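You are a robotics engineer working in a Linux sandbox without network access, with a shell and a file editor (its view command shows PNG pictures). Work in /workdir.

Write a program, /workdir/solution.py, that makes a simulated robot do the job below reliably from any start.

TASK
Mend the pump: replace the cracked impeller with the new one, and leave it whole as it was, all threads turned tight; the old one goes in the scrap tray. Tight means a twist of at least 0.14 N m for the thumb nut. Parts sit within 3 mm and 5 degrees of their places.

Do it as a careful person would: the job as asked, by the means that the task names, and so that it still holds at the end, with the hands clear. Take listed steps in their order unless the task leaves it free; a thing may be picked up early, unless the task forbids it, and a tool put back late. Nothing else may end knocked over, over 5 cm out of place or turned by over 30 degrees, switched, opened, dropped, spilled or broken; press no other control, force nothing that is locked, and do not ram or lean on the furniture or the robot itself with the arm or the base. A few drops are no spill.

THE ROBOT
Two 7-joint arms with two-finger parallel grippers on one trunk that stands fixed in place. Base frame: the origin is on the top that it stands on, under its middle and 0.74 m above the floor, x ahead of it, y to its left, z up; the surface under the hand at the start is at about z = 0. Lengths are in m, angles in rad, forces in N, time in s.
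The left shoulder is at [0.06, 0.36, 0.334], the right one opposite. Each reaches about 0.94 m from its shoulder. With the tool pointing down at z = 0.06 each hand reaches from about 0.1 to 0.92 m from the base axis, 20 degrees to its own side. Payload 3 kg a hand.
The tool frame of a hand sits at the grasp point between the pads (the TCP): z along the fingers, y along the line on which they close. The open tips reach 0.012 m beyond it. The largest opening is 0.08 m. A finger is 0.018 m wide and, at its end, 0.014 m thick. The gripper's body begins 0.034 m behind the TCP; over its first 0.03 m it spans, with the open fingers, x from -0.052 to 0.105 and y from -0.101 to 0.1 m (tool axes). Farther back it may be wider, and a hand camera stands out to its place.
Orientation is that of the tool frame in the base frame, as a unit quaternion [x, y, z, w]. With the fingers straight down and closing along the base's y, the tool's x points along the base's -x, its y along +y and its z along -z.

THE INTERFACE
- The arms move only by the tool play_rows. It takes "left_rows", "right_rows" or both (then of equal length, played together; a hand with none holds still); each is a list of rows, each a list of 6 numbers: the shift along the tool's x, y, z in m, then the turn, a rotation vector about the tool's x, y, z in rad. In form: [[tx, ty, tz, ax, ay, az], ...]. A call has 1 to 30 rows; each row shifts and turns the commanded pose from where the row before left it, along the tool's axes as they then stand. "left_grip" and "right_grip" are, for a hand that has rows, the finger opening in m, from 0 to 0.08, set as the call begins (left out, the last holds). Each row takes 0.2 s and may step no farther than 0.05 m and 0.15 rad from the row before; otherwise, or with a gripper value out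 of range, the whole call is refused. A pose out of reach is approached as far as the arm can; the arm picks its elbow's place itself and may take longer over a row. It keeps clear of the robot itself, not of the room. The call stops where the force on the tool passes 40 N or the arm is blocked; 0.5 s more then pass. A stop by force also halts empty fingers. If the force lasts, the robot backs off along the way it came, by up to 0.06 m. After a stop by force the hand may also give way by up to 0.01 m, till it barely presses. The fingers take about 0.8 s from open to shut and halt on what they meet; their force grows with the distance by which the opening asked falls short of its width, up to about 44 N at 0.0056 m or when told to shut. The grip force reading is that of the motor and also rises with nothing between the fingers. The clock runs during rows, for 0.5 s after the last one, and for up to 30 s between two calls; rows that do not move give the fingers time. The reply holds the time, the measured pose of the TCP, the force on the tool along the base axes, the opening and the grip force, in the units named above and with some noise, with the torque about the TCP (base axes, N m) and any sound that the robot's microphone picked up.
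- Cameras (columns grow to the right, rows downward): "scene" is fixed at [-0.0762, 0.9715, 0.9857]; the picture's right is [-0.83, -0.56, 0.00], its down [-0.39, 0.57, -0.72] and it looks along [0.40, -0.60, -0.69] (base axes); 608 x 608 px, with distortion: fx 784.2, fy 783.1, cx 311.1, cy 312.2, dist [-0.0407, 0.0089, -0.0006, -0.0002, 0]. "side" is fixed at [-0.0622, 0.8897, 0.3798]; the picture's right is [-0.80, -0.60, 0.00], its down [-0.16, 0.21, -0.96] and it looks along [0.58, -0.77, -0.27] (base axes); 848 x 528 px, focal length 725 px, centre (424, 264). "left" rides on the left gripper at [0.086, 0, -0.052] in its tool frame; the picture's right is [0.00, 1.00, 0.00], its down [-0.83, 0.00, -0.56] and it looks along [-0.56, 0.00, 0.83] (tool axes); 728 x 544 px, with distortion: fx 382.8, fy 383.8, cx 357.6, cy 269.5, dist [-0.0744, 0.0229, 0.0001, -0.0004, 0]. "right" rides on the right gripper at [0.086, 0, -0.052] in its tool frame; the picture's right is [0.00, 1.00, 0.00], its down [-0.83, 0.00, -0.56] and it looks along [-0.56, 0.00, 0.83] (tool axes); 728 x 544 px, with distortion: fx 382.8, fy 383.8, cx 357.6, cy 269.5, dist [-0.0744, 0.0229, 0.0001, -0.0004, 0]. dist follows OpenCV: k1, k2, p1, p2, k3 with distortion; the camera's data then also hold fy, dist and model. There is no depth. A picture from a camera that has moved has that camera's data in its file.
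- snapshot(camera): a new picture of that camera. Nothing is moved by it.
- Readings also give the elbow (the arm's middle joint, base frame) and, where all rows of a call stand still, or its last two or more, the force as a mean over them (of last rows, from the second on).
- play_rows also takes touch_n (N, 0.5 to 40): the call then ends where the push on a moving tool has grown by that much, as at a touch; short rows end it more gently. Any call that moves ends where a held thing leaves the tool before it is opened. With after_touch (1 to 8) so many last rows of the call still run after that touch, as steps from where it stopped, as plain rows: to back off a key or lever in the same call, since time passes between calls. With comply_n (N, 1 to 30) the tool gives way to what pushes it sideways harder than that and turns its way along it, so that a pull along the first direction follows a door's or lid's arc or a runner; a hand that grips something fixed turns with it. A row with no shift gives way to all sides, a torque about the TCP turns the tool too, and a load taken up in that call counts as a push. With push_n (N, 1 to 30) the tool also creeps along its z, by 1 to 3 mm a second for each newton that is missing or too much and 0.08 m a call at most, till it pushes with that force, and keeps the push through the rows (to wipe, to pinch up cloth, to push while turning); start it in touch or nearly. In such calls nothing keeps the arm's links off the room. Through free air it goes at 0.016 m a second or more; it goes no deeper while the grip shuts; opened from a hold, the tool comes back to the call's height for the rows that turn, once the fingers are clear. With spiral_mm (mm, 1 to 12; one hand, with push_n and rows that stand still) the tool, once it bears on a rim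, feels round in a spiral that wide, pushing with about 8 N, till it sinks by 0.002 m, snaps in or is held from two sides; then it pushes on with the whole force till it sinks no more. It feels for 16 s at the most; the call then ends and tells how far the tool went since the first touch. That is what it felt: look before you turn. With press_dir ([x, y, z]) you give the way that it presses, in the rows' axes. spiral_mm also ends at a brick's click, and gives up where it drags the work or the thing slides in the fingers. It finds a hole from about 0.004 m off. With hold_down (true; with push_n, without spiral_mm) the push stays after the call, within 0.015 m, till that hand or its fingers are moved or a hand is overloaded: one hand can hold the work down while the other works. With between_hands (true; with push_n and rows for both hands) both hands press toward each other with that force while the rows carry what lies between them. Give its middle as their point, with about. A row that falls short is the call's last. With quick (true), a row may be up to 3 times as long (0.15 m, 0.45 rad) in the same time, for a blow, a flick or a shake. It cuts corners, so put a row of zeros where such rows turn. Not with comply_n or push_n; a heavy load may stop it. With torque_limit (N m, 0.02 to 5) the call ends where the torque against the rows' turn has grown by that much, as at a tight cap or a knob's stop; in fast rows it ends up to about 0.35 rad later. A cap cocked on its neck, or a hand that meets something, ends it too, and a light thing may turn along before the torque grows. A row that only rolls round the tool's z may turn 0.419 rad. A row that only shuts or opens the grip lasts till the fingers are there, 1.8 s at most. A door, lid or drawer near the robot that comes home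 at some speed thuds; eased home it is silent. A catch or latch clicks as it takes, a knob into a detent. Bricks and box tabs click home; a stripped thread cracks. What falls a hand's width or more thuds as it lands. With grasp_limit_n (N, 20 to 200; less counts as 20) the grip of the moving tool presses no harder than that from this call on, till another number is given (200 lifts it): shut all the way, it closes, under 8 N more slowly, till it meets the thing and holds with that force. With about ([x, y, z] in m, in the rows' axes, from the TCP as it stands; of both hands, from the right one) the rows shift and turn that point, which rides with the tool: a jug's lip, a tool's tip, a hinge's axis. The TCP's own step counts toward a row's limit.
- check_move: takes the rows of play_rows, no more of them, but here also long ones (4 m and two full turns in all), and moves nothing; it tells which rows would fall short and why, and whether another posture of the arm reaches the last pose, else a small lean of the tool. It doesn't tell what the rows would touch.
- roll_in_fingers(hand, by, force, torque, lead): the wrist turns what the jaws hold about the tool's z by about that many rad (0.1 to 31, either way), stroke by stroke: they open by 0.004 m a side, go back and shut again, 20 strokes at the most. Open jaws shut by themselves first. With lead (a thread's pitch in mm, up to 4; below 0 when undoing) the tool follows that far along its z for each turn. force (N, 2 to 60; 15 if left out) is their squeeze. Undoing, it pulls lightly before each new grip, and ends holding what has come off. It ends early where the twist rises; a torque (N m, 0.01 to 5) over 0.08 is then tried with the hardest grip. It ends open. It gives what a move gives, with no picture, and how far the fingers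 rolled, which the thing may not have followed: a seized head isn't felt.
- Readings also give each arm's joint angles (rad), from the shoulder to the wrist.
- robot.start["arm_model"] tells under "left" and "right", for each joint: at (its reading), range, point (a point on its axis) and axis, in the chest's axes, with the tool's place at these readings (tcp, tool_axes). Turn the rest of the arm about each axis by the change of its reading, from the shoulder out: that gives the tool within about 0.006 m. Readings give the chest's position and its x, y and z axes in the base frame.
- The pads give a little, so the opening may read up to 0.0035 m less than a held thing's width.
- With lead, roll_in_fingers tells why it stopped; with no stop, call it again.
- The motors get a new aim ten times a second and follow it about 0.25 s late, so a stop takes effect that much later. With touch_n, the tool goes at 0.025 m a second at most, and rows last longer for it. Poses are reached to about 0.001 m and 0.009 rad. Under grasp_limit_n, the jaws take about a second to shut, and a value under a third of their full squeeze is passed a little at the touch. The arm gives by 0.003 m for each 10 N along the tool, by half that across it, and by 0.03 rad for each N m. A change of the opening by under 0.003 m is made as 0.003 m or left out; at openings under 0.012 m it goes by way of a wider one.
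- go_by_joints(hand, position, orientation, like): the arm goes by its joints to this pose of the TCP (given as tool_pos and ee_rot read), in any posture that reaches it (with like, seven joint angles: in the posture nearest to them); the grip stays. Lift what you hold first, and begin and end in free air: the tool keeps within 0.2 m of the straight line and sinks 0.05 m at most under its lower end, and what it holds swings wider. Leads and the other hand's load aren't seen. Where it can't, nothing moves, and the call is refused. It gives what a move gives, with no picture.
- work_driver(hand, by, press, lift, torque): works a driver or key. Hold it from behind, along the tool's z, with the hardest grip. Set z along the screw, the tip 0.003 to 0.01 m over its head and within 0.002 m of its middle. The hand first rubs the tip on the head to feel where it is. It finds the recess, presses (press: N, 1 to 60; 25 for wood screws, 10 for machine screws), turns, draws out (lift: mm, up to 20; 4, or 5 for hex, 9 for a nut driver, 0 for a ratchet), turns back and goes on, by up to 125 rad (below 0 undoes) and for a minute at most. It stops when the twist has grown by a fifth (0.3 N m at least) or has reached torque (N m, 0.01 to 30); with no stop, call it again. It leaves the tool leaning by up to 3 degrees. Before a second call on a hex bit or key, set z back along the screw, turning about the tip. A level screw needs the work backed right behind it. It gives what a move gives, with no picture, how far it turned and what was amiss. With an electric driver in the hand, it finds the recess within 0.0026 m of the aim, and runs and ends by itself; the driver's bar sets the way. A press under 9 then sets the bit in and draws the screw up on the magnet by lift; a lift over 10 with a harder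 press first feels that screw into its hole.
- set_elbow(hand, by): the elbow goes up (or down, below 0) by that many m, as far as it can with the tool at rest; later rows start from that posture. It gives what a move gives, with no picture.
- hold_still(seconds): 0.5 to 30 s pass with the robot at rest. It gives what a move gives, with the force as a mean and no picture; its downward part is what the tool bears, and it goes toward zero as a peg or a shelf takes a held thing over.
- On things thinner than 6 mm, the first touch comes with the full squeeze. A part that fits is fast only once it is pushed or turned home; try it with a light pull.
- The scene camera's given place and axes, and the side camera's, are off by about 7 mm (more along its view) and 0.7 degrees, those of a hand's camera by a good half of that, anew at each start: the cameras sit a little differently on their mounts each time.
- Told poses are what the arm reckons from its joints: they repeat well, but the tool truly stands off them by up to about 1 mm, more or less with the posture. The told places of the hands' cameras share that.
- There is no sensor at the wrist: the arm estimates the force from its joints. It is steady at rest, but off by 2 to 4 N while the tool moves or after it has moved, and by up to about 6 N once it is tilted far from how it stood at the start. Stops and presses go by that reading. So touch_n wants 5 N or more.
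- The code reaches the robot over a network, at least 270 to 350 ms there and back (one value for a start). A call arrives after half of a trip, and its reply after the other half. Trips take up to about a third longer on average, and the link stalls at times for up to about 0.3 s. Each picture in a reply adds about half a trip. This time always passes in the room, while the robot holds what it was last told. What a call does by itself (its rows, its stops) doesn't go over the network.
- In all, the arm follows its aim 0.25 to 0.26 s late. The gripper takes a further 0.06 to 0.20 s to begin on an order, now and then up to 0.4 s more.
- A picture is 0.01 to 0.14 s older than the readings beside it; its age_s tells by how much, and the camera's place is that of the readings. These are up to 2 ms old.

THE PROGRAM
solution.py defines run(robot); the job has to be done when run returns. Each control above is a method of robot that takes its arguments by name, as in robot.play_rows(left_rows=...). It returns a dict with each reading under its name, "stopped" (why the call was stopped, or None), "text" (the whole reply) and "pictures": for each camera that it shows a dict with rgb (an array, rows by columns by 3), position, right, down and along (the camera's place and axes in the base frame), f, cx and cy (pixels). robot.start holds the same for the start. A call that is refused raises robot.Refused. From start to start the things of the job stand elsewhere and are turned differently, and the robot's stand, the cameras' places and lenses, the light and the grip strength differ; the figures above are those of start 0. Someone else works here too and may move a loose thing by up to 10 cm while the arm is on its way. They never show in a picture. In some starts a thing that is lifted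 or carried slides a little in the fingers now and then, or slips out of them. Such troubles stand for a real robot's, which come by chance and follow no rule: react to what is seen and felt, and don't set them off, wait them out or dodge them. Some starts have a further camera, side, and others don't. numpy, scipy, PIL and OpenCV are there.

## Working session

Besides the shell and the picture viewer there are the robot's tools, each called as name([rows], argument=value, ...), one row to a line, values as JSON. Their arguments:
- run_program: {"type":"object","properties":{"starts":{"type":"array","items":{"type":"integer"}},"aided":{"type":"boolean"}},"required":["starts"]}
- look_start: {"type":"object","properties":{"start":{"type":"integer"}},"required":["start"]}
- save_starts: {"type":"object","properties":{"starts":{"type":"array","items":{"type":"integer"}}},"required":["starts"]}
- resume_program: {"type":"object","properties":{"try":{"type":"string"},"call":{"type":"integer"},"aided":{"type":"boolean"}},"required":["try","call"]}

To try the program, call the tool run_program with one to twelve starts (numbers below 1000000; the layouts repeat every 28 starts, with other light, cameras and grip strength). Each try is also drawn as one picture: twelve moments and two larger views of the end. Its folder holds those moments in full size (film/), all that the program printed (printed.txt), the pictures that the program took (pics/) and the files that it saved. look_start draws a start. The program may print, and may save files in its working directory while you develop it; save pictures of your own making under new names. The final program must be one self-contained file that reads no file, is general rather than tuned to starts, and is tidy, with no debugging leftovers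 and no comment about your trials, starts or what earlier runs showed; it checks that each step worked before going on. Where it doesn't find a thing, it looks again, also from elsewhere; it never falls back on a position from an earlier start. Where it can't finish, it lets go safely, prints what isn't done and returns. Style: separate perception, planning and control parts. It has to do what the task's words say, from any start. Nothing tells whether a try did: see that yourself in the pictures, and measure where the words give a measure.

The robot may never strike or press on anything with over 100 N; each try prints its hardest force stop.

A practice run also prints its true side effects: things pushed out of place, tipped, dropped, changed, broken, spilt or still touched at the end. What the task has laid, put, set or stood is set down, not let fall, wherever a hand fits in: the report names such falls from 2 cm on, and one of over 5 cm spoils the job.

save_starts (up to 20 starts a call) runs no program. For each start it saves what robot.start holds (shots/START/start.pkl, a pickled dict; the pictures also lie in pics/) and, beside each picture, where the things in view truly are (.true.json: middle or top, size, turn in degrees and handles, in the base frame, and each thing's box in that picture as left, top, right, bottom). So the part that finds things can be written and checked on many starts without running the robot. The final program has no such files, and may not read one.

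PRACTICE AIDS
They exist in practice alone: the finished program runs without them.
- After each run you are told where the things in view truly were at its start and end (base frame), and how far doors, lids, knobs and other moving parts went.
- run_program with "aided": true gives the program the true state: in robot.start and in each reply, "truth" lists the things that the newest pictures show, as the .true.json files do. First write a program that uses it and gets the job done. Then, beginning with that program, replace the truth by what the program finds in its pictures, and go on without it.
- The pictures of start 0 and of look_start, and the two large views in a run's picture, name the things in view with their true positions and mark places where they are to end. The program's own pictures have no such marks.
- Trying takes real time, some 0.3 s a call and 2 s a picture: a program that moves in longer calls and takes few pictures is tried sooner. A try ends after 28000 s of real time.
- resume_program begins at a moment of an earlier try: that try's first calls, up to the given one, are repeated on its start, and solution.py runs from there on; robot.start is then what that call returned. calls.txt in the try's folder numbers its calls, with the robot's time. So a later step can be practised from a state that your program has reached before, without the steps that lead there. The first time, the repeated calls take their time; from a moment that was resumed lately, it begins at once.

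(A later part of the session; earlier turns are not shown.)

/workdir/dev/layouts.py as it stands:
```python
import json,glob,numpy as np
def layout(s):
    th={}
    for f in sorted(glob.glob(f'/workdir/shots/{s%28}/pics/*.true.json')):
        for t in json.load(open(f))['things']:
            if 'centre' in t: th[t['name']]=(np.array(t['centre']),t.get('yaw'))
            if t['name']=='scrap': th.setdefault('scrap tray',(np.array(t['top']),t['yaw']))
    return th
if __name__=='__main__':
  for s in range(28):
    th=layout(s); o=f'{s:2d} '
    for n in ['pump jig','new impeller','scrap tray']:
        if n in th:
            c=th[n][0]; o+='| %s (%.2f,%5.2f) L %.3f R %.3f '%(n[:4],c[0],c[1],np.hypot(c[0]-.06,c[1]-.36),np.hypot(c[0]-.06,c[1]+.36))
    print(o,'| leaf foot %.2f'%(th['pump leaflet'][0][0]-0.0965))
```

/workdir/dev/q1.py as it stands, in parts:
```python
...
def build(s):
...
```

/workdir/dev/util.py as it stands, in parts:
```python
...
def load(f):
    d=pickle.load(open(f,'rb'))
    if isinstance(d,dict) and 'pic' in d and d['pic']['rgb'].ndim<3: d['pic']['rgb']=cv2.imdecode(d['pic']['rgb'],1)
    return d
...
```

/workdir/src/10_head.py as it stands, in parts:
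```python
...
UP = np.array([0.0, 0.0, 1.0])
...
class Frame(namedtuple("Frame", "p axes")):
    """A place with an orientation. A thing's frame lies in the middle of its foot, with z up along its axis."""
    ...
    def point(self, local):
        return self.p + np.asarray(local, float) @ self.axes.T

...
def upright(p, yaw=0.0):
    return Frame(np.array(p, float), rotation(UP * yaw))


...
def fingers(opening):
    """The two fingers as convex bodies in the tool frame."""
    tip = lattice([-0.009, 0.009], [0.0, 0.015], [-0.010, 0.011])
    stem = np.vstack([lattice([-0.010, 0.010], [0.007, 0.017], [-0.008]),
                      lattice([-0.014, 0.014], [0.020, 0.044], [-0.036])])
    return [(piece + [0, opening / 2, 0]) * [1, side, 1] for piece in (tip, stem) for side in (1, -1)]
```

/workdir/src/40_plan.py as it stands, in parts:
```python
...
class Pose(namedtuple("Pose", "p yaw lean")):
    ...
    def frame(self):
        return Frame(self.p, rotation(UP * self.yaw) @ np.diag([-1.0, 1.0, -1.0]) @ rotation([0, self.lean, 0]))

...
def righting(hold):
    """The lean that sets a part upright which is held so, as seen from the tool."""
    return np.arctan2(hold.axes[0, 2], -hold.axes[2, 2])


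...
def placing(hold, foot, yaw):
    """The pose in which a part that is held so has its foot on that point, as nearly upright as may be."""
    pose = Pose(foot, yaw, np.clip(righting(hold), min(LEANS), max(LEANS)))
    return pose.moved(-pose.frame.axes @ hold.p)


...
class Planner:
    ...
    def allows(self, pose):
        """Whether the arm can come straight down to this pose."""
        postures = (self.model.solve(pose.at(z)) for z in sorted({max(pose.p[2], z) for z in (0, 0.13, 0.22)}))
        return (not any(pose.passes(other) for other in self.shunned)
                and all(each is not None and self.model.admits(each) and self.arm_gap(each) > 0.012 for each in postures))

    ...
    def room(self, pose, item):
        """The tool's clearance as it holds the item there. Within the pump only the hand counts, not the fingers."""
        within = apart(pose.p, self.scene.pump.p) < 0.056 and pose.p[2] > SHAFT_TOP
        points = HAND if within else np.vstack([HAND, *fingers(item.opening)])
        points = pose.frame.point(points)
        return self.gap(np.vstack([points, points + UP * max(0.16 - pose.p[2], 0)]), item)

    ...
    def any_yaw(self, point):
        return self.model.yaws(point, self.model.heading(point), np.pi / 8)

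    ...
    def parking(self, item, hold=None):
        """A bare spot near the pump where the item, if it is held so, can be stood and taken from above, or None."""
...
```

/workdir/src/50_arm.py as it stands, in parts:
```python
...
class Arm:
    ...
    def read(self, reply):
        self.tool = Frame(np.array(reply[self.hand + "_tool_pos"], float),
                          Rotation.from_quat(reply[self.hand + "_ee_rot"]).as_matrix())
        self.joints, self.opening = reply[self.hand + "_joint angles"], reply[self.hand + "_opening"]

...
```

```bash
cd /workdir; sed -n '/take off thumb nut 1/,$p' runs/030_start26/note.txt | grep -v refine_pump | cut -c1-150 | head -120
```

```text
== take off thumb nut 1 call 25 t 47.6
   83 shows_ground wood True
   87 find_part thumb nut [0.3118 0.1216 0.    ] yaw -0.2 tilt 0.0
== take off thumb nut 2 call 87 t 202.5
SETBACK call 152 the thumb nut slipped out of the fingers
   158 search_tray blue [0.3205 0.3305 0.    ] yaw 79.0 tilt 0.0
   158 find_part thumb nut [ 0.2403  0.2017 -0.    ] yaw -0.3 tilt 0.0
   160 find_part thumb nut [0.2407 0.2016 0.    ] yaw -0.4 tilt 0.0
== take off thumb nut 3 call 160 t 383.8
SETBACK call 226 the thumb nut slipped out of the fingers
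   233 search_tray blue None
   233 find_part thumb nut [ 0.2709  0.0954 -0.    ] yaw -0.2 tilt 0.0
   235 find_part thumb nut [0.2713 0.0956 0.    ] yaw -0.7 tilt 0.0
== take off the housing call 235 t 570.9
SETBACK call 255 the housing slipped out of the fingers
   261 find_part housing None
   263 find_part housing [0.2723 0.0429 0.0048] yaw -26.2 tilt 7.8
   265 find_part housing [0.2722 0.0422 0.0047] yaw -26.1 tilt 8.3
   272 find_part housing None
SETBACK call 272 the housing has been moved
   279 find_part housing [0.272  0.0424 0.005 ] yaw -26.1 tilt 8.4
   281 find_part housing [0.2723 0.0425 0.0047] yaw -26.1 tilt 8.3
   288 find_part housing [0.2721 0.0434 0.005 ] yaw -25.8 tilt 7.9
   296 shows_ground wood True
   300 find_part housing [0.304  0.0152 0.    ] yaw -7.1 tilt 0.0
== put the cracked impeller in the scrap tray call 300 t 753.2
   315 shows_ground red True
   319 find_part cracked impeller [ 0.2488 -0.2326  0.004 ] yaw 40.5 tilt 0.0
== fit the new impeller call 319 t 802.9
   323 search_tray blue [0.32   0.3335 0.    ] yaw 79.0 tilt 0.0
   323 find_part new impeller [0.3156 0.3696 0.004 ] yaw 79.5 tilt 0.0
   325 find_part new impeller [0.3153 0.3695 0.004 ] yaw 79.3 tilt 0.0
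   330 find_part new impeller None
SETBACK call 330 the new impeller has been moved
   334 search_tray blue [0.3195 0.333  0.    ] yaw 79.0 tilt 0.0
   334 find_part new impeller [0.3048 0.3121 0.004 ] yaw 77.3 tilt 0.0
   336 find_part new impeller [0.305  0.3122 0.004 ] yaw -12.8 tilt 0.0
   341 find_part new impeller [0.3044 0.3132 0.004 ] yaw 77.4 tilt 0.0
SETBACK call 351 the new impeller slipped out of the fingers
   357 search_tray blue [0.319 0.334 0.   ] yaw 79.0 tilt 0.0
   357 find_part new impeller [0.3137 0.3116 0.004 ] yaw 77.5 tilt 0.0
   359 find_part new impeller [0.3137 0.3116 0.004 ] yaw 77.5 tilt 0.0
   364 find_part new impeller [0.3131 0.3125 0.004 ] yaw 77.7 tilt 0.0
   381 shows_part new impeller True
== put the housing back call 381 t 983.9
   386 find_part housing [0.3043 0.0152 0.    ] yaw -7.1 tilt 0.0
   394 refine_held housing [-0.0001 -0.0002  0.0498] yaw 173.3 tilt 179.9
   402 shows_part housing True
== screw on thumb nut 1 call 402 t 1027.4
   406 find_part thumb nut [0.312  0.1216 0.    ] yaw 0.1 tilt 0.0
SETBACK call 416 the thumb nut slipped out of the fingers
   421 find_part thumb nut [0.3828 0.1132 0.014 ] yaw 0.0 tilt 180.0
   424 find_part thumb nut [0.3827 0.1138 0.014 ] yaw 0.0 tilt 180.0
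   429 find_part thumb nut [0.3828 0.1137 0.014 ] yaw 0.0 tilt 180.0
   439 shows_ground wood True
   443 find_part thumb nut [ 0.2049 -0.0664  0.0096] yaw -160.7 tilt 90.0
   448 find_part thumb nut [ 0.205  -0.0663  0.0096] yaw -161.3 tilt 90.0
   456 shows_ground wood True
   460 find_part thumb nut None
   462 search_tray red None
   462 find_part thumb nut None
   464 search_tray red [ 0.257 -0.225  0.   ] yaw 113.0 tilt 0.0
   464 find_part thumb nut [ 0.2911 -0.2268  0.004 ] yaw -0.0 tilt 0.0
   466 find_part thumb nut None
   466 find_part thumb nut None
   468 search_tray red [ 0.245  -0.2275  0.    ] yaw 105.0 tilt 0.0
   468 find_part thumb nut [ 0.193  -0.0581  0.0096] yaw -4.4 tilt 90.0
   470 find_part thumb nut None
   470 find_part thumb nut None
   472 find_part thumb nut [ 0.1986 -0.0638  0.    ] yaw 0.1 tilt 0.0
   474 find_part thumb nut [ 0.198  -0.0633  0.    ] yaw -0.2 tilt 0.0
   477 find_part thumb nut None
SETBACK call 477 the thumb nut has been moved
   481 search_tray red None
   481 find_part thumb nut None
   483 search_tray red [ 0.2495 -0.228   0.    ] yaw 105.0 tilt 0.0
   483 find_part thumb nut None
   485 search_tray red [ 0.244 -0.227  0.   ] yaw 105.0 tilt 0.0
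   485 find_part thumb nut [ 0.1912 -0.0666  0.0096] yaw 66.1 tilt 90.0
   487 find_part thumb nut None
   487 find_part thumb nut None
   489 find_part thumb nut [ 0.1989 -0.0644  0.    ] yaw 0.1 tilt 0.0
   491 find_part thumb nut None
   491 find_part thumb nut None
   493 find_part thumb nut [ 0.199  -0.0632  0.    ] yaw -0.1 tilt 0.0
   495 find_part thumb nut None
   495 find_part thumb nut None
   497 search_tray red [ 0.25   -0.2245  0.    ] yaw 105.0 tilt 0.0
   497 find_part thumb nut None
   501 search_tray red None
   501 find_part thumb nut None
   503 search_tray red [ 0.2495 -0.222   0.    ] yaw 105.0 tilt 0.0
   503 find_part thumb nut [ 0.1984 -0.0617  0.    ] yaw -0.1 tilt 0.0
   505 find_part thumb nut [ 0.1981 -0.0619  0.    ] yaw 0.0 tilt 0.0
   512 find_part thumb nut None
SETBACK call 512 the thumb nut has been moved
   516 search_tray red None
   516 find_part thumb nut None
   518 search_tray red [ 0.2505 -0.229   0.    ] yaw 105.0 tilt 0.0
   518 find_part thumb nut None
   520 search_tray red [ 0.2435 -0.2265  0.    ] yaw 105.0 tilt 0.0
   520 find_part thumb nut [ 0.191  -0.0666  0.0096] yaw 65.8 tilt 90.0
   522 find_part thumb nut None
   522 find_part thumb nut None
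   524 find_part thumb nut [ 0.1987 -0.0639  0.    ] yaw 0.1 tilt 0.0
   526 find_part thumb nut None
   526 find_part thumb nut None
   528 find_part thumb nut [ 0.1987 -0.0633  0.    ] yaw -0.1 tilt 0.0
   530 find_part thumb nut None
   530 find_part thumb nut None
   532 search_tray red [ 0.251 -0.224  0.   ] yaw 105.0 tilt 0.0
   532 find_part thumb nut None
   536 search_tray red None
   536 find_part thumb nut None
   538 search_tray red [ 0.2505 -0.2215  0.    ] yaw 106.0 tilt 0.0
   538 find_part thumb nut [ 0.1725 -0.2381  0.0096] yaw 63.6 tilt 90.0
   540 find_part thumb nut None
   540 find_part thumb nut None
   542 search_tray red None
   542 find_part thumb nut [ 0.1915 -0.0663  0.0096] yaw 70.0 tilt 90.0
```

```bash
cd /workdir; python dev/lg.py 030_start26 429 478 "nut" | cut -c1-200; cat dev/util.py
```

```text
429 look pick_up>pick_up T[0.383, 0.114, 0.007] -135 180 T[0.24, 0.202, 0.007] 45 0 T[0.271, 0.096, 0.007] -15 0
430 l pick_up [0.3809 0.1129 0.0569] e[-0.4  0.   0.2] y-2.61 l0.85 F[-1.1  1.4  3.9] Mz-0.49 op0.0297 T[0.383, 0.114, 0.007] -135 180
431 l lower [0.3814 0.1129 0.0197] e[0.1 0.  0. ] y-2.61 l0.85 F[-2.3  0.7  4.5] Mz-0.56 op0.0297 STOP T[0.383, 0.114, 0.007] -135 180
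432 l rise [0.3815 0.1127 0.0236] e[ 0.2 -0.2 -0.1] y-2.61 l0.85 F[-1.8  1.6  4.7] Mz-0.74 op0.0297 T[0.383, 0.114, 0.007] -135 180
433 l lower [0.3814 0.1124 0.0181] e[ 0.1 -0.5  1.4] y-2.61 l0.85 F[-3.6  3.   9.8] Mz-0.66 op0.0295 T[0.383, 0.114, 0.007] -135 180
434 l grip [0.381  0.1122 0.0176] e[-0.3 -0.7  0.9] y-2.61 l0.85 F[-2.9  0.7  8. ] Mz-0.67 op0.0183 T[0.383, 0.114, 0.007] -134 180
435 l rise [0.3807 0.1125 0.0456] e[-0.6 -0.4 -1.1] y-2.61 l0.85 F[-1.7  2.1  3.3] Mz-0.77 op0.0183 T[0.383, 0.114, 0.035] -134 180
436 l travel [0.3814 0.1127 0.0606] e[ 0.1 -0.2 -1.1] y-2.61 l0.85 F[-0.6  1.2  4.3] Mz-0.55 op0.0183 T[0.384, 0.114, 0.05] -134 180
437 l J [ 0.2032 -0.0706  0.0614] e[-0.4  0.2 -0.3] y-3.61 l-0.55 F[ 2.3  1.3 -0.7] Mz0.18 op0.0183 T[0.195, -0.066, 0.057] -147 99
438 l lower [ 0.2034 -0.0709  0.0552] e[-0.2 -0.1  0.6] y-3.61 l-0.55 F[2.8 0.6 0.1] Mz0.28 op0.0183 T[0.195, -0.066, 0.051] -147 99
439 look park>set_down T[0.195, -0.066, 0.05] -147 99 T[0.24, 0.202, 0.007] 45 0 T[0.271, 0.096, 0.007] -15 0
440 l lower [ 0.2041 -0.0706  0.0168] e[0.5 0.2 0.2] y-3.61 l-0.55 F[ 1.9 -0.5  0.5] Mz0.22 op0.0183 T[0.195, -0.066, 0.012] -147 99
441 l grip [ 0.2041 -0.0706  0.0168] e[0.5 0.2 0.2] y-3.61 l-0.55 F[ 1.9 -0.5  0.5] Mz0.23 op0.0283 T[0.199, -0.063, 0.01] 63 90
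442 l rise [ 0.2038 -0.0709  0.0515] e[ 0.2 -0.1 -0.1] y-3.61 l-0.55 F[ 1.9 -0.4 -1.7] Mz0.12 op0.0283 T[0.199, -0.062, 0.01] 63 90
443 look park>set_down T[0.199, -0.062, 0.01] 63 90 T[0.24, 0.202, 0.007] 45 0 T[0.271, 0.096, 0.007] -15 0
444 l grip [ 0.204  -0.0709  0.0514] e[ 0.4 -0.1 -0.2] y-3.61 l-0.55 F[ 1.6 -0.6 -1.6] Mz0.13 op0.0283 T[0.199, -0.062, 0.01] 63 90
445 l travel [ 0.2036 -0.0707  0.0818] e[-0.   0.1  0.2] y-3.61 l-0.55 F[ 0.5 -1.2 -0.2] Mz0.07 op0.0283 T[0.199, -0.062, 0.01] 63 90
446 l J [ 0.1991 -0.0633  0.0812] e[ 0.3  0.1 -0.4] y-0.45 l0.15 F[ 2.1 -0.2  0.3] Mz-0.03 op0.0283 T[0.199, -0.062, 0.01] 63 90
447 l lower [ 0.1991 -0.0636  0.0583] e[ 0.3 -0.2  0.2] y-0.45 l0.15 F[ 1.7 -1.3  0.3] Mz0.05 op0.0283 T[0.199, -0.062, 0.01] 63 90
448 look pick_up>pick_up T[0.199, -0.062, 0.01] 63 90 T[0.24, 0.202, 0.007] 45 0 T[0.271, 0.096, 0.007] -15 0
449 l pick_up [ 0.1991 -0.0636  0.0583] e[ 0.3 -0.4  0.2] y-0.45 l0.15 F[ 1.9 -1.3  0.4] Mz0.04 op0.0283 T[0.199, -0.062, 0.01] 63 90
450 l lower [ 0.1992 -0.0632  0.0186] e[0.4 0.  0.5] y-0.45 l0.15 F[ 1.7 -0.3 -0.3] Mz0.07 op0.0283 T[0.199, -0.062, 0.01] 63 90
451 l grip [ 0.1992 -0.0633  0.0185] e[ 0.4 -0.1  0.4] y-0.45 l0.15 F[ 1.6 -0.4 -0.4] Mz0.07 op0.0181 T[0.199, -0.063, 0.01] 63 90
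452 l rise [ 0.1994 -0.0637  0.0488] e[ 0.6 -0.5  0.7] y-0.45 l0.15 F[ 1.5 -0.6 -0.7] Mz-0.06 op0.0181 T[0.199, -0.063, 0.04] 62 89
453 l travel [ 0.199  -0.0631  0.0777] e[ 0.2  0.1 -0.4] y-0.45 l0.15 F[ 2.   0.2 -1. ] Mz-0.07 op0.0181 T[0.198, -0.063, 0.069] 62 90
454 l J [ 0.2022 -0.0704  0.078 ] e[ 0.8 -0.6 -0.1] y-1.25 l0.85 F[-2.2  0.   2.7] Mz-0.28 op0.0181 T[0.2, -0.065, 0.072] -52 50
455 l lower [ 0.2021 -0.0697  0.0571] e[0.7 0.1 0.4] y-1.25 l0.85 F[-1.   0.9  4.7] Mz-0.18 op0.0181 T[0.2, -0.064, 0.051] -52 50
456 look park>set_down T[0.2, -0.064, 0.051] -52 50 T[0.24, 0.202, 0.007] 45 0 T[0.271, 0.096, 0.007] -15 0
457 l lower [ 0.2011 -0.07    0.0188] e[-0.3 -0.2  0.1] y-1.25 l0.85 F[0.3 0.9 3.4] Mz0.12 op0.0181 T[0.2, -0.064, 0.013] -52 50
458 l grip [ 0.2013 -0.0699  0.0188] e[-0.1 -0.1  0.1] y-1.25 l0.85 F[0.3 1.  3.4] Mz0.13 op0.0281 T[0.199, -0.064, 0.01] -62 49
459 l rise [ 0.2015 -0.0698  0.054 ] e[ 0.1 -0.   0.3] y-1.25 l0.85 F[ 0.1 -0.3  3.9] Mz-0.05 op0.0281 T[0.199, -0.064, 0.01] -62 49
460 look park>set_down T[0.199, -0.064, 0.01] -62 49 T[0.24, 0.202, 0.007] 45 0 T[0.271, 0.096, 0.007] -15 0
461 l J [ 0.2182 -0.1212  0.1523] e[0.3 0.1 0. ] y-1.25 l0.45 F[-0.2  0.8  1. ] Mz0.03 op0.0281 T[0.199, -0.064, 0.01] -62 49
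462 look locate>views_around T[0.199, -0.064, 0.01] -62 49 T[0.24, 0.202, 0.007] 45 0 T[0.271, 0.096, 0.007] -15 0
463 l J [ 0.2179 -0.1215  0.2421] e[ 0.  -0.2 -0.2] y-1.25 l0.45 F[0.3 0.5 1.6] Mz-0.03 op0.0281 T[0.199, -0.064, 0.01] -62 49
464 look locate>views_around T[0.199, -0.064, 0.01] -62 49 T[0.24, 0.202, 0.007] 45 0 T[0.271, 0.096, 0.007] -15 0
465 l J [ 0.3117 -0.2779  0.1126] e[ 0.5 -0.1  0.3] y-1.20 l0.45 F[0.3 0.9 2.6] Mz0.04 op0.0281 T[0.199, -0.064, 0.01] -62 49
466 look locate>views_around T[0.199, -0.064, 0.01] -62 49 T[0.24, 0.202, 0.007] 45 0 T[0.271, 0.096, 0.007] -15 0
467 l J [ 0.3493 -0.1158  0.1923] e[0.1 0.3 0. ] y-1.02 l0.45 F[0.2 0.3 0.7] Mz0.06 op0.0281 T[0.199, -0.064, 0.01] -62 49
468 look locate>views_around T[0.199, -0.064, 0.01] -62 49 T[0.24, 0.202, 0.007] 45 0 T[0.271, 0.096, 0.007] -15 0
469 l J [ 0.2097 -0.1102  0.1125] e[0.1 0.1 0.2] y-1.26 l0.45 F[0.2 1.3 1.3] Mz-0.03 op0.0281 T[0.199, -0.064, 0.01] -62 49
470 look locate>views_around T[0.199, -0.064, 0.01] -62 49 T[0.24, 0.202, 0.007] 45 0 T[0.271, 0.096, 0.007] -15 0
471 l J [0.2244 0.0008 0.1926] e[ 0.9 -0.1  0.3] y-1.14 l0.45 F[-0.3  0.2  1.2] Mz-0.05 op0.0281 T[0.199, -0.064, 0.01] -62 49
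472 look locate>views_around T[0.199, -0.064, 0.01] -62 49 T[0.24, 0.202, 0.007] 45 0 T[0.271, 0.096, 0.007] -15 0
473 l J [ 0.2162 -0.1159  0.1122] e[ 0.6  0.  -0.1] y-1.25 l0.45 F[0.4 1.3 2.2] Mz0.02 op0.0281 T[0.199, -0.064, 0.01] -62 49
474 look locate>views_around T[0.199, -0.064, 0.01] -62 49 T[0.24, 0.202, 0.007] 45 0 T[0.271, 0.096, 0.007] -15 0
475 l grip [ 0.216  -0.1157  0.112 ] e[ 0.4  0.2 -0.3] y-1.25 l0.45 F[0.3 1.5 2.1] Mz0.04 op0.0281 T[0.199, -0.064, 0.01] -62 49
476 l J [ 0.1981 -0.0633  0.0547] e[ 0.1  0.  -0.3] y-4.40 l0.00 F[ 1.9 -0.3 -0.2] Mz-0.15 op0.0281 T[0.199, -0.064, 0.01] -62 49
477 look pick_up>pick_up T[0.199, -0.064, 0.01] -62 49 T[0.24, 0.202, 0.007] 45 0 T[0.271, 0.096, 0.007] -15 0
478 l grip [ 0.1983 -0.0633  0.0547] e[ 0.3  0.  -0.3] y-4.40 l0.00 F[ 2.  -0.2 -0.3] Mz-0.14 op0.0400 T[0.199, -0.064, 0.01] -62 49
import pickle,glob,time,sys
for f in sorted(glob.glob('/workdir/src/[1-6]*.py')): exec(open(f).read())
np.set_printoptions(precision=4,suppress=True,linewidth=200)
def load(f):
    d=pickle.load(open(f,'rb'))
    if isinstance(d,dict) and 'pic' in d and d['pic']['rgb'].ndim<3: d['pic']['rgb']=cv2.imdecode(d['pic']['rgb'],1)
    return d
def mk(d,mount=None,gains=None):
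    if isinstance(d,str): d=load(d)
    return View(d['pic'],Frame(d['p'],d['R']),d['opening'],d.get('mount',np.zeros(6)) if mount is None else mount,d.get('gains',np.ones(3)) if gains is None else gains)
def tr(d,name):
    return [(t['centre'],t['yaw'],t['tilt']) for t in d['truth'] or [] if t['name']==name and 'centre' in t]
def draw(view,P,k=2,col=(0,255,0),gamma=0.7,around=None,half=110):
    im=cv2.resize(np.uint8(255*(np.clip(view.rgb,0,255)/255)**gamma),None,fx=k,fy=k,interpolation=cv2.INTER_CUBIC)
    for u in view.project(np.vstack(P)): cv2.circle(im,tuple(int(a) for a in np.round((u+0.5)*k-0.5)),1,col,-1)
    if around is not None:
        u=np.clip(view.project(around).astype(int),half,[728-half,544-half]); im=im[k*(u[1]-half):k*(u[1]+half),k*(u[0]-half):k*(u[0]+half)]
    return im[::-1,::-1]
def pts(outline,frame,view): return [frame.point(e.points) for e in outline(frame,view)]
def save(im): cv2.imwrite('/workdir/pics/a.png',np.ascontiguousarray(im[:,:,::-1]))
def sheet(ims,nc):
    ims=list(ims)
    while len(ims)%nc: ims.append(ims[0]*0)
    save(np.vstack([np.hstack(ims[i:i+nc]) for i in range(0,len(ims),nc)]))
```

```bash
cd /workdir; sed -n '/put the cracked/,$p' runs/030_start15/note.txt | grep -v refine_pump | cut -c1-150 | head -90; python - <<'E'
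import json,glob
t=json.load(open(sorted(glob.glob('shots/0/pics/*scene*.true.json'))[0]))
for x in (t if isinstance(t,list) else t.get('things',t)):
    if 'shirt' in str(x): print(x)
E
```

```text
== put the cracked impeller in the scrap tray call 237 t 577.5
SETBACK call 257 the cracked impeller slipped out of the fingers
   261 search_tray red [ 0.322 -0.223  0.   ] yaw 121.0 tilt 0.0
   261 find_part cracked impeller None
   263 search_tray red [ 0.3215 -0.2235  0.    ] yaw 121.0 tilt 0.0
   263 find_part cracked impeller [ 0.2249 -0.352   0.0164] yaw 25.9 tilt 90.0
   265 find_part cracked impeller [ 0.2251 -0.3524  0.0164] yaw 27.1 tilt 90.0
   271 find_part cracked impeller [ 0.226  -0.3531  0.0164] yaw 26.2 tilt 90.0
SETBACK call 273 out of reach
   280 search_tray red [ 0.3175 -0.2225  0.    ] yaw 121.0 tilt 0.0
   280 find_part cracked impeller [ 0.226  -0.3526  0.0164] yaw 26.4 tilt 90.0
   282 find_part cracked impeller [ 0.2258 -0.3524  0.0164] yaw 27.3 tilt 90.0
   286 find_part cracked impeller [ 0.2252 -0.3522  0.0164] yaw 25.1 tilt 90.0
SETBACK call 292 a move was refused: it found no way there; nothing moved
   297 shows_ground wood True
   301 find_part cracked impeller [ 0.4426 -0.1943 -0.    ] yaw 50.2 tilt 0.0
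   308 find_part cracked impeller [ 0.4438 -0.1948 -0.    ] yaw 50.7 tilt 0.0
   315 shows_ground red True
   319 find_part cracked impeller [ 0.3185 -0.2227  0.004 ] yaw 40.4 tilt 0.0
== fit the new impeller call 319 t 795.1
   323 search_tray blue [0.3505 0.2875 0.    ] yaw 81.0 tilt 0.0
   323 find_part new impeller [0.346  0.3242 0.004 ] yaw 81.1 tilt 0.0
   325 find_part new impeller [0.346  0.3241 0.004 ] yaw 81.0 tilt 0.0
   330 find_part new impeller [0.3448 0.325  0.004 ] yaw 81.1 tilt 0.0
SETBACK call 340 the new impeller slipped out of the fingers
   346 search_tray blue [0.35   0.2855 0.    ] yaw 81.0 tilt 0.0
   346 find_part new impeller [0.3916 0.246  0.0204] yaw -172.9 tilt 90.0
   349 find_part new impeller [0.3916 0.2461 0.0204] yaw -175.3 tilt 90.0
SETBACK call 349 no hand can get at the new impeller
   354 search_tray blue [0.351  0.2885 0.    ] yaw 80.0 tilt 0.0
   354 find_part new impeller [0.3915 0.2462 0.0204] yaw -174.3 tilt 90.0
   357 find_part new impeller [0.3915 0.2461 0.021 ] yaw -173.9 tilt 93.2
SETBACK call 357 no hand can get at the new impeller
   362 search_tray blue [0.352 0.288 0.   ] yaw 80.0 tilt 0.0
   362 find_part new impeller [0.3919 0.2462 0.0204] yaw -174.3 tilt 90.0
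   364 find_part new impeller [0.3919 0.246  0.0204] yaw -172.1 tilt 90.0
   369 find_part new impeller [0.3908 0.2469 0.0201] yaw -174.1 tilt 87.9
SETBACK call 373 something is in the hand's way
   379 search_tray blue [0.353  0.2875 0.    ] yaw 80.0 tilt 0.0
   379 find_part new impeller [0.3921 0.2457 0.0204] yaw -174.8 tilt 90.0
   381 find_part new impeller [0.3927 0.2456 0.0204] yaw -172.8 tilt 90.0
SETBACK call 381 no hand can get at the new impeller
   385 search_tray blue [0.3525 0.2885 0.    ] yaw 80.0 tilt 0.0
   385 find_part new impeller [0.3923 0.2457 0.0204] yaw -174.8 tilt 90.0
   387 find_part new impeller [0.3926 0.2457 0.0204] yaw -172.8 tilt 90.0
SETBACK call 387 no hand can get at the new impeller
   391 search_tray blue [0.3535 0.288  0.    ] yaw 80.0 tilt 0.0
   391 find_part new impeller [0.3924 0.2456 0.0204] yaw -174.7 tilt 90.0
   393 find_part new impeller [0.3928 0.2456 0.0204] yaw -173.1 tilt 90.0
   398 find_part new impeller [0.392  0.246  0.0204] yaw -174.3 tilt 90.0
SETBACK call 402 there is no room for the new impeller
== put the parts down call 405 t 1098.4
SETBACK call 406 there is no room for the new impeller
== let go call 408 t 1124.3
== draw the hands clear call 411 t 1140.1
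{'name': 'yellow t-shirt', 'centre': [0.325, 0.614, 0.035], 'corners': [[0.225, 0.641, 0.006], [0.262, 0.511, 0.007], [0.41, 0.575, 0.01], [0.393, 0.722, 0.004]], 'top_z': 0.128, 'own_corners': [[0.33, 0.694, 0.002], [0.348, 0.618, 0.001], [0.227, 0.597, 0.001], [0.398, 0.674, 0.003]], 'lies_open': 0.17, 'neck': [0.272, 0.522, 0.002], 'box': [117, 485, 297, 618]}
```

```bash
cd /workdir; python dev/lg.py 030_start15 340 413 "new imp" | cut -c1-220
```

```text
340 r grip [0.3513 0.3437 0.1279] e[-0.3  0.5 -0.5] y1.17 l-0.74 F[ 0.7  1.6 -0.1] Mz0.10 op0.0000 T[0.384, 0.253, 0.021] -129 90
341 r grip [0.3513 0.3436 0.1278] e[-0.3  0.4 -0.6] y1.17 l-0.74 F[ 0.8  1.6 -0.3] Mz0.10 op0.0120 T[0.384, 0.253, 0.021] -129 90
342 r rise [0.3522 0.3428 0.1628] e[ 0.6 -0.4 -0.6] y1.17 l-0.74 F[-1.5 -0.1 -1.7] Mz-0.04 op0.0120 T[0.384, 0.253, 0.021] -129 90
343 r travel [0.3515 0.3431 0.4332] e[-0.1 -0.1 -0.2] y1.17 l-0.74 F[-1.3  1.7 -1.2] Mz0.01 op0.0120 T[0.384, 0.253, 0.021] -129 90
344 r J [ 0.449  -0.3501  0.6602] e[-0.8 -0.   0.2] y0.03 l0.00 F[-0.9  3.1  1.1] Mz-0.09 op0.0120 T[0.384, 0.253, 0.021] -129 90
345 l J [0.4129 0.3593 0.1517] e[ 0.5  0.  -0.6] y-0.00 l0.45 F[1.1 0.5 1.5] Mz0.09 op0.0265 T[0.384, 0.253, 0.021] -129 90
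346 look locate>views_around T[0.384, 0.253, 0.021] -129 90
347 l J [0.4232 0.2354 0.0713] e[-0.3  0.4  0.2] y-0.33 l0.00 F[ 1.  -2.4  1.2] Mz0.15 op0.0265 T[0.384, 0.253, 0.021] -129 90
348 l lower [0.4237 0.235  0.0561] e[ 0.2 -0.   0. ] y-0.33 l0.00 F[1.9 0.2 0.8] Mz0.13 op0.0265 T[0.384, 0.253, 0.021] -129 90
349 look locate>views_around T[0.384, 0.253, 0.021] -129 90
350 l grip [0.4237 0.235  0.0561] e[ 0.2 -0.   0. ] y-0.33 l0.00 F[1.8 0.1 0.7] Mz0.10 op0.0384 T[0.384, 0.253, 0.021] -129 90
351 l rise [0.4236 0.235  0.091 ] e[ 0.1 -0.  -0.1] y-0.33 l0.00 F[ 0.1 -1.9  0.6] Mz0.07 op0.0384 T[0.384, 0.253, 0.021] -129 90
352 l travel [0.4231 0.2351 0.1059] e[-0.4  0.1 -0.2] y-0.33 l0.00 F[ 1.2 -0.7  0.5] Mz-0.04 op0.0384 T[0.384, 0.253, 0.021] -129 90
353 l J [0.443  0.2285 0.1523] e[-0.5  0.2  0. ] y-0.33 l0.45 F[1.2 0.4 0.1] Mz0.22 op0.0384 T[0.384, 0.253, 0.021] -129 90
354 look locate>views_around T[0.384, 0.253, 0.021] -129 90
355 l J [0.4239 0.2345 0.1164] e[ 0.4 -0.8  0.3] y-0.33 l0.00 F[ 1.5 -1.4  0.7] Mz-0.08 op0.0384 T[0.384, 0.253, 0.021] -129 90
356 l lower [0.4235 0.2353 0.0565] e[0.  0.  0.4] y-0.33 l0.00 F[-0.8 -0.8  3. ] Mz0.13 op0.0384 T[0.384, 0.253, 0.021] -129 90
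357 look locate>views_around T[0.384, 0.253, 0.021] -129 90
358 l grip [0.4234 0.2354 0.0565] e[-0.1  0.1  0.4] y-0.33 l0.00 F[-0.8 -0.8  2.9] Mz0.14 op0.0504 T[0.384, 0.253, 0.021] -129 90
359 l rise [0.4231 0.2354 0.0918] e[-0.4  0.1  0.7] y-0.33 l0.00 F[1.5 0.  0.6] Mz-0.10 op0.0504 T[0.384, 0.253, 0.021] -129 90
360 l travel [0.4239 0.2351 0.1059] e[ 0.4 -0.2 -0.2] y-0.33 l0.00 F[1.4 0.4 1.4] Mz-0.09 op0.0504 T[0.384, 0.253, 0.021] -129 90
361 l J [0.4429 0.2286 0.1521] e[-0.5  0.2 -0.2] y-0.33 l0.45 F[ 0.2  0.8 -0.3] Mz0.11 op0.0504 T[0.384, 0.253, 0.021] -129 90
362 look locate>views_around T[0.384, 0.253, 0.021] -129 90
363 l J [0.4157 0.2377 0.1128] e[ 0.3 -0.5  0.5] y-0.33 l0.45 F[0.8 0.1 0.3] Mz0.06 op0.0504 T[0.384, 0.253, 0.021] -129 90
364 look locate>views_around T[0.384, 0.253, 0.021] -129 90
365 l J [0.2191 0.69   0.4201] e[-0.7  0.1  0.1] y1.12 l0.00 F[ 0.9 -1.4  1.5] Mz0.13 op0.0504 T[0.384, 0.253, 0.021] -129 90
366 r grip [ 0.4493 -0.3498  0.6599] e[-0.5  0.3 -0.1] y0.03 l0.00 F[-0.3  2.6  0.6] Mz-0.12 op0.0538 T[0.384, 0.253, 0.021] -129 90
367 r J [0.3838 0.2519 0.4151] e[ 0.8 -0.8  0.8] y2.49 l0.45 F[-0.4  1.  -0.2] Mz-0.15 op0.0538 T[0.384, 0.253, 0.021] -129 90
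368 r lower [0.3828 0.2537 0.0692] e[-0.2  1.  -0.1] y2.49 l0.45 F[-1.7  1.8 -2.5] Mz0.00 op0.0538 T[0.384, 0.253, 0.021] -129 90
369 look pick_up>pick_up T[0.384, 0.253, 0.021] -129 90
370 r pick_up [0.3813 0.2548 0.069 ] e[-0.8  1.  -0.3] y2.49 l0.45 F[-0.1  2.4  1.1] Mz-0.03 op0.0538 T[0.384, 0.253, 0.021] -129 90
371 r lower [0.3817 0.2549 0.0325] e[-0.4  1.1  0. ] y2.49 l0.45 F[ 1.1 -0.6  3.7] Mz-0.07 op0.0536 STOP T[0.384, 0.253, 0.02] -129 90
372 r rise [0.3814 0.2547 0.0363] e[-0.7  0.9 -0.2] y2.49 l0.45 F[1. 1. 0.] Mz-0.16 op0.0538 T[0.384, 0.253, 0.021] -129 90
373 r lower [0.3817 0.2554 0.0325] e[-0.4  1.6  0. ] y2.49 l0.45 F[0.2 2.2 4.6] Mz0.09 op0.0538 STOP T[0.384, 0.254, 0.02] -129 90
374 r grip [0.3814 0.2549 0.0329] e[-0.7  1.1  0.4] y2.49 l0.45 F[0.4 1.7 4.9] Mz-0.14 op0.0659 T[0.384, 0.253, 0.02] -129 90
375 r rise [0.3816 0.2548 0.0665] e[-0.5  1.  -1. ] y2.49 l0.45 F[-0.8  2.8 -0.3] Mz-0.34 op0.0657 T[0.384, 0.252, 0.021] -129 90
376 r travel [0.3803 0.255  0.4118] e[-1.8  1.2 -0.7] y2.49 l0.45 F[0.8 2.9 1.3] Mz-0.19 op0.0657 T[0.384, 0.252, 0.021] -129 90
377 r J [ 0.4496 -0.3505  0.6603] e[-0.2 -0.4  0.3] y0.03 l0.00 F[-1.5  0.   0.2] Mz0.10 op0.0657 T[0.384, 0.252, 0.021] -129 90
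378 l J [0.4427 0.2293 0.1523] e[0.1 0.1 0. ] y-0.33 l0.45 F[ 1.1 -0.2  1.2] Mz-0.08 op0.0504 T[0.384, 0.252, 0.021] -129 90
379 look locate>views_around T[0.384, 0.252, 0.021] -129 90
380 l J [0.4158 0.2375 0.1121] e[ 0.2 -0.1 -0.2] y-0.33 l0.45 F[ 0.2 -0.4  0.8] Mz0.04 op0.0504 T[0.384, 0.252, 0.021] -129 90
381 look locate>views_around T[0.384, 0.252, 0.021] -129 90
382 l grip [0.4155 0.2373 0.1123] e[-0.1 -0.3  0. ] y-0.33 l0.45 F[ 0.3 -1.   1.2] Mz-0.01 op0.0624 T[0.384, 0.252, 0.021] -129 90
383 l rise [0.4152 0.2376 0.1471] e[-0.4 -0.  -0.2] y-0.33 l0.45 F[ 3.1 -0.7  0.7] Mz0.04 op0.0624 T[0.384, 0.252, 0.021] -129 90
384 l J [0.4449 0.2281 0.1518] e[ 0.3  0.3 -0.5] y-0.33 l0.45 F[0.7 1.1 0.1] Mz0.07 op0.0624 T[0.384, 0.252, 0.021] -129 90
385 look locate>views_around T[0.384, 0.252, 0.021] -129 90
386 l J [0.4159 0.238  0.1125] e[0.1 0.3 0.2] y-0.33 l0.45 F[ 1.5 -0.7  0.2] Mz0.06 op0.0624 T[0.384, 0.252, 0.021] -129 90
387 look locate>views_around T[0.384, 0.252, 0.021] -129 90
388 l grip [0.4158 0.2381 0.1125] e[0.  0.4 0.2] y-0.33 l0.45 F[ 1.6 -0.7  0.3] Mz0.06 op0.0743 T[0.384, 0.252, 0.021] -129 90
389 l rise [0.4156 0.2379 0.1475] e[-0.2  0.2  0.2] y-0.33 l0.45 F[-0.2  0.3  0.2] Mz-0.02 op0.0743 T[0.384, 0.252, 0.021] -129 90
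390 l J [0.4442 0.2282 0.1523] e[-0.3  0.3  0. ] y-0.33 l0.45 F[-1.4 -0.4  1.6] Mz-0.04 op0.0743 T[0.384, 0.252, 0.021] -129 90
391 look locate>views_around T[0.384, 0.252, 0.021] -129 90
392 l J [0.4157 0.2374 0.1119] e[-0.2 -0.2 -0.4] y-0.33 l0.45 F[1.9 2.2 0.5] Mz0.10 op0.0743 T[0.384, 0.252, 0.021] -129 90
393 look locate>views_around T[0.384, 0.252, 0.021] -129 90
394 l J [0.2192 0.6897 0.4203] e[-0.6 -0.2  0.3] y1.12 l0.00 F[ 1.  -1.2  0.9] Mz-0.02 op0.0743 T[0.384, 0.252, 0.021] -129 90
395 r grip [ 0.45   -0.3501  0.6602] e[ 0.2 -0.   0.2] y0.03 l0.00 F[-1.1  0.7  0.2] Mz0.20 op0.0538 T[0.384, 0.252, 0.021] -129 90
396 r J [0.3843 0.2527 0.414 ] e[ 0.3  0.3 -0.3] y2.48 l0.45 F[-1.1  0.3  0.6] Mz0.03 op0.0538 T[0.384, 0.252, 0.021] -129 90
397 r lower [0.3837 0.253  0.0689] e[-0.3  0.6 -0.4] y2.48 l0.45 F[-0.6  1.   0.5] Mz0.21 op0.0538 T[0.384, 0.252, 0.021] -129 90
398 look pick_up>pick_up T[0.384, 0.252, 0.021] -129 90
399 r pick_up [0.3829 0.2533 0.0687] e[-0.5  0.3 -0.6] y2.48 l0.45 F[-0.6  3.   0.4] Mz0.05 op0.0538 T[0.384, 0.252, 0.021] -129 90
400 r lower [0.3836 0.2541 0.032 ] e[0.2 1.1 2.7] y2.48 l0.45 F[-0.9  0.8  7.1] Mz-0.08 op0.0536 T[0.385, 0.253, 0.02] -129 90
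401 r grip [0.3826 0.2549 0.0321] e[-0.8  1.9  2.8] y2.48 l0.45 F[-3.5  1.9  5.4] Mz0.09 op0.0319 T[0.383, 0.254, 0.021] -125 87
402 r rise [0.3827 0.2537 0.0595] e[-0.7  0.7  0.2] y2.48 l0.45 F[-1.4  2.3 -0.4] Mz-0.09 op0.0319 T[0.383, 0.253, 0.048] -125 87
403 r recover [0.3822 0.2535 0.1039] e[-1.2  0.5 -0.4] y2.48 l0.45 F[-1.1  2.  -1.1] Mz-0.22 op0.0319 T[0.382, 0.253, 0.093] -125 87
404 r recover [0.3822 0.2539 0.1494] e[-1.2  0.9  0.1] y2.48 l0.45 F[-0.7  0.1 -0.4] Mz-0.19 op0.0319 T[0.382, 0.253, 0.138] -125 87
405 r recover [0.3824 0.2539 0.1603] e[-1.   0.9  0.3] y2.48 l0.45 F[-1.4  0.9 -0.6] Mz-0.10 op0.0319 T[0.382, 0.253, 0.149] -125 87
406 r recover [0.3822 0.254  0.1604] e[-1.2  1.   0.4] y2.48 l0.45 F[-1.8  0.4 -0.7] Mz-0.08 op0.0317 T[0.382, 0.253, 0.149] -125 87
407 r recover [0.3822 0.254  0.1604] e[-1.2  1.   0.4] y2.48 l0.45 F[-1.9  0.8 -0.6] Mz-0.10 op0.0317 T[0.382, 0.253, 0.149] -125 88
408 r recover [0.3822 0.254  0.1604] e[-1.2  1.   0.4] y2.48 l0.45 F[-1.6  0.8 -0.6] Mz-0.10 op0.0317 T[0.382, 0.253, 0.149] -125 88
409 r lower [0.3822 0.2542 0.0321] e[-1.2  1.2  0. ] y2.48 l0.45 F[-0.9  0.9  2.9] Mz0.01 op0.0317 STOP T[0.382, 0.253, 0.021] -125 88
410 r grip [0.3822 0.2542 0.0321] e[-1.2  1.2  0. ] y2.48 l0.45 F[-0.6  0.7  1.8] Mz0.00 op0.0418 T[0.385, 0.256, 0.021] -121 90
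411 r rise [0.3822 0.2535 0.0669] e[-1.2  0.5 -0.2] y2.48 l0.45 F[-0.4  1.9  0.8] Mz-0.06 op0.0418 T[0.385, 0.255, 0.021] -122 90
412 r travel [0.3807 0.255  0.4123] e[-2.7  2.   0.2] y2.48 l0.45 F[-0.2  0.4  2.1] Mz-0.09 op0.0418 T[0.385, 0.255, 0.021] -122 90
413 r J [ 0.4499 -0.3501  0.6602] e[ 0.1 -0.   0.2] y0.03 l0.00 F[-1.2  2.4  2. ] Mz-0.12 op0.0418 T[0.385, 0.255, 0.021] -122 90
```

```bash
cd /workdir; cat > /tmp/a.py <<'E'
exec(open('/workdir/dev/q1.py').read().split("if __name__")[0])
sc,PL=build(15); L=pickle.load(open('runs/030_start15/log.pkl','rb'))
e=[e for e in L if e['n']==402][0]; hold=Frame(*e['hold']); print(hold, righting(hold))
for it,p in zip(sc.items[:4],([0.36,0.109,0],[0.258,-0.057,0],[0.32,-0.035,0],[0.3,-0.084,0])): it.fitted=False; it.place=upright(p); it.parking=np.array(p)
sc.new.place=None
P=PL['right']; t=time.time()
print(P.parking(sc.new), P.parking(sc.new,hold), time.time()-t)
spot=P.parking(sc.new)
print(placing(hold,UP*0,0.))
corners = np.vstack([*map(hold.point, sc.new.part.pieces), *fingers(sc.new.part.width)])
lift = -placing(hold, UP * 0, 0.0).frame.point(corners)[:, 2].min(); print(lift)
for y in P.any_yaw(spot):
    p=placing(hold,spot+UP*lift,y); print(round(y,2),p.p,round(P.room(p,sc.new),3),P.allows(p))
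E
python /tmp/a.py
```

```text
Frame(p=array([0.0065, 0.0013, 0.0161]), axes=array([[-0.3164,  0.2973, -0.9008],
       [ 0.7143,  0.6996, -0.02  ],
       [ 0.6242, -0.6498, -0.4337]])) -1.1221250792772444
[0.113 0.169 0.   ] [ 0.363 -0.081  0.   ] 6.426826477050781
Pose(p=array([-0.0028, -0.0013,  0.0171]), yaw=0.0, lean=np.float64(-0.55))
0.00922767290179349
-0.49 [0.1099 0.1692 0.0264] -0.014 False
-0.1 [0.1101 0.168  0.0264] -0.002 False
0.29 [0.1107 0.1669 0.0264] -0.001 False
0.69 [0.1116 0.1662 0.0264] -0.017 False
1.08 [0.1128 0.1659 0.0264] -0.022 False
1.47 [0.114  0.1661 0.0264] -0.017 False
1.86 [0.1151 0.1667 0.0264] -0.015 True
2.26 [0.1158 0.1676 0.0264] -0.041 True
2.65 [0.1161 0.1688 0.0264] -0.038 True
3.04 [0.1159 0.17   0.0264] -0.017 True
3.43 [0.1153 0.1711 0.0264] -0.026 True
3.83 [0.1144 0.1718 0.0264] -0.015 False
4.22 [0.1132 0.1721 0.0264] -0.042 False
4.61 [0.112  0.1719 0.0264] -0.069 False
5.0 [0.1109 0.1713 0.0264] -0.064 False
```

```bash
cd /workdir; sed -n '/screw on thumb nut 1/,$p' runs/030_start29/note.txt | grep -v refine_pump | cut -c1-150 | head -90; grep -n "refused" -B3 runs/030_start0/note.txt runs/030_start3/note.txt | cut -c1-200
```

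```text
== screw on thumb nut 1 call 336 t 764.2
   340 find_part thumb nut [0.3769 0.0595 0.0096] yaw 87.4 tilt 90.0
   348 shows_ground wood True
   352 find_part thumb nut [ 0.3692  0.0327 -0.    ] yaw -0.1 tilt 0.0
   357 find_part thumb nut [0.3684 0.0325 0.    ] yaw -0.1 tilt 0.0
== screw on thumb nut 2 call 415 t 948.6
   420 find_part thumb nut None
SETBACK call 420 the thumb nut has been moved
   424 find_part thumb nut [ 0.3981 -0.1074 -0.    ] yaw -0.1 tilt 0.0
   426 find_part thumb nut [ 0.3992 -0.1074  0.    ] yaw -0.1 tilt 0.0
   430 find_part thumb nut [ 0.3998 -0.1077  0.    ] yaw 0.2 tilt 0.0
== screw on thumb nut 3 call 489 t 1135.0
   494 find_part thumb nut [0.3242 0.066  0.    ] yaw 0.3 tilt 0.0
SETBACK call 505 the thumb nut has shifted in the fingers
   509 shows_ground wood True
   513 find_part thumb nut [ 0.325   0.0669 -0.    ] yaw 0.2 tilt 0.0
   516 find_part thumb nut [0.325  0.0667 0.    ] yaw 0.4 tilt 0.0
SETBACK call 526 the thumb nut slipped out of the fingers
   532 search_tray blue [0.3885 0.202  0.    ] yaw 58.0 tilt 0.0
   532 find_part thumb nut None
   534 search_tray blue [0.388 0.205 0.   ] yaw 59.0 tilt 0.0
   534 find_part thumb nut None
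   536 search_tray blue None
   536 find_part thumb nut [0.3346 0.0705 0.0096] yaw 37.0 tilt 90.0
   538 find_part thumb nut [0.3427 0.0702 0.    ] yaw 0.2 tilt 0.0
   542 find_part thumb nut [0.3378 0.064  0.0096] yaw 88.9 tilt 90.0
SETBACK call 542 the thumb nut has been moved
   547 find_part thumb nut [0.3339 0.0713 0.0096] yaw 29.5 tilt 90.0
SETBACK call 547 the thumb nut has been moved
SETBACK call 549 no hand can get at the thumb nut
   553 search_tray blue [0.3875 0.203  0.    ] yaw 58.0 tilt 0.0
   553 find_part thumb nut [0.3425 0.0701 0.    ] yaw 0.1 tilt 0.0
   555 find_part thumb nut None
   555 find_part thumb nut None
   557 search_tray blue [0.387  0.2055 0.    ] yaw 59.0 tilt 0.0
   557 find_part thumb nut [0.3423 0.0702 0.    ] yaw -0.0 tilt 0.0
   559 find_part thumb nut None
   559 find_part thumb nut None
   561 search_tray blue [0.3895 0.205  0.    ] yaw 59.0 tilt 0.0
   561 find_part thumb nut [0.3423 0.0705 0.    ] yaw -0.1 tilt 0.0
   563 find_part thumb nut None
   563 find_part thumb nut [0.5241 0.0857 0.0096] yaw 143.6 tilt 90.0
   565 find_part thumb nut None
   565 find_part thumb nut None
   567 search_tray blue [0.3875 0.2045 0.    ] yaw 59.0 tilt 0.0
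   567 find_part thumb nut [0.3483 0.0637 0.0096] yaw -179.0 tilt 90.0
   569 find_part thumb nut None
   569 find_part thumb nut None
   571 find_part thumb nut [0.3494 0.0651 0.0096] yaw -162.9 tilt 90.0
   573 find_part thumb nut None
   573 find_part thumb nut None
   575 find_part thumb nut [0.3411 0.0753 0.0096] yaw -33.1 tilt 90.0
   577 find_part thumb nut [0.3429 0.0702 0.    ] yaw 0.1 tilt 0.0
   581 find_part thumb nut [0.3427 0.0687 0.    ] yaw 0.0 tilt 0.0
SETBACK call 600 the thumb nut has slid off its place
   604 shows_ground wood True
   608 find_part thumb nut [0.3191 0.0563 0.    ] yaw -0.0 tilt 0.0
   614 find_part thumb nut [0.3174 0.057  0.    ] yaw 0.3 tilt 0.0
== tighten thumb nut 1 call 673 t 1578.1
== tighten thumb nut 2 call 691 t 1619.9
== tighten thumb nut 3 call 709 t 1658.5
== check the pump call 725 t 1689.0
   727 search_pump  [ 0.2621 -0.0531  0.    ] yaw -58.0 tilt 0.0
   727 shows_part housing True
   727 shows_part thumb nut True
   727 shows_part thumb nut True
   727 shows_part thumb nut True
== draw the hands clear call 727 t 1691.2
runs/030_start0/note.txt-49-   306 refine_held housing [-0.0006 -0.0001  0.0465] yaw -56.6 tilt 179.6
runs/030_start0/note.txt-50-   314 shows_part housing True
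runs/030_start0/note.txt-51-== screw on thumb nut 1 call 314 t 732.2
runs/030_start0/note.txt:52:SETBACK call 318 a move was refused: it found no way there; nothing moved
--
runs/030_start3/note.txt-61-   417 refine_pump  [ 0.4005  0.1043 -0.    ] yaw -93.4 tilt 0.0
runs/030_start3/note.txt-62-== screw on thumb nut 3 call 468 t 1124.3
runs/030_start3/note.txt-63-   473 find_part thumb nut [0.2553 0.2171 0.014 ] yaw 0.0 tilt 180.0
runs/030_start3/note.txt:64:SETBACK call 479 a move was refused: it found no way there; nothing moved
```

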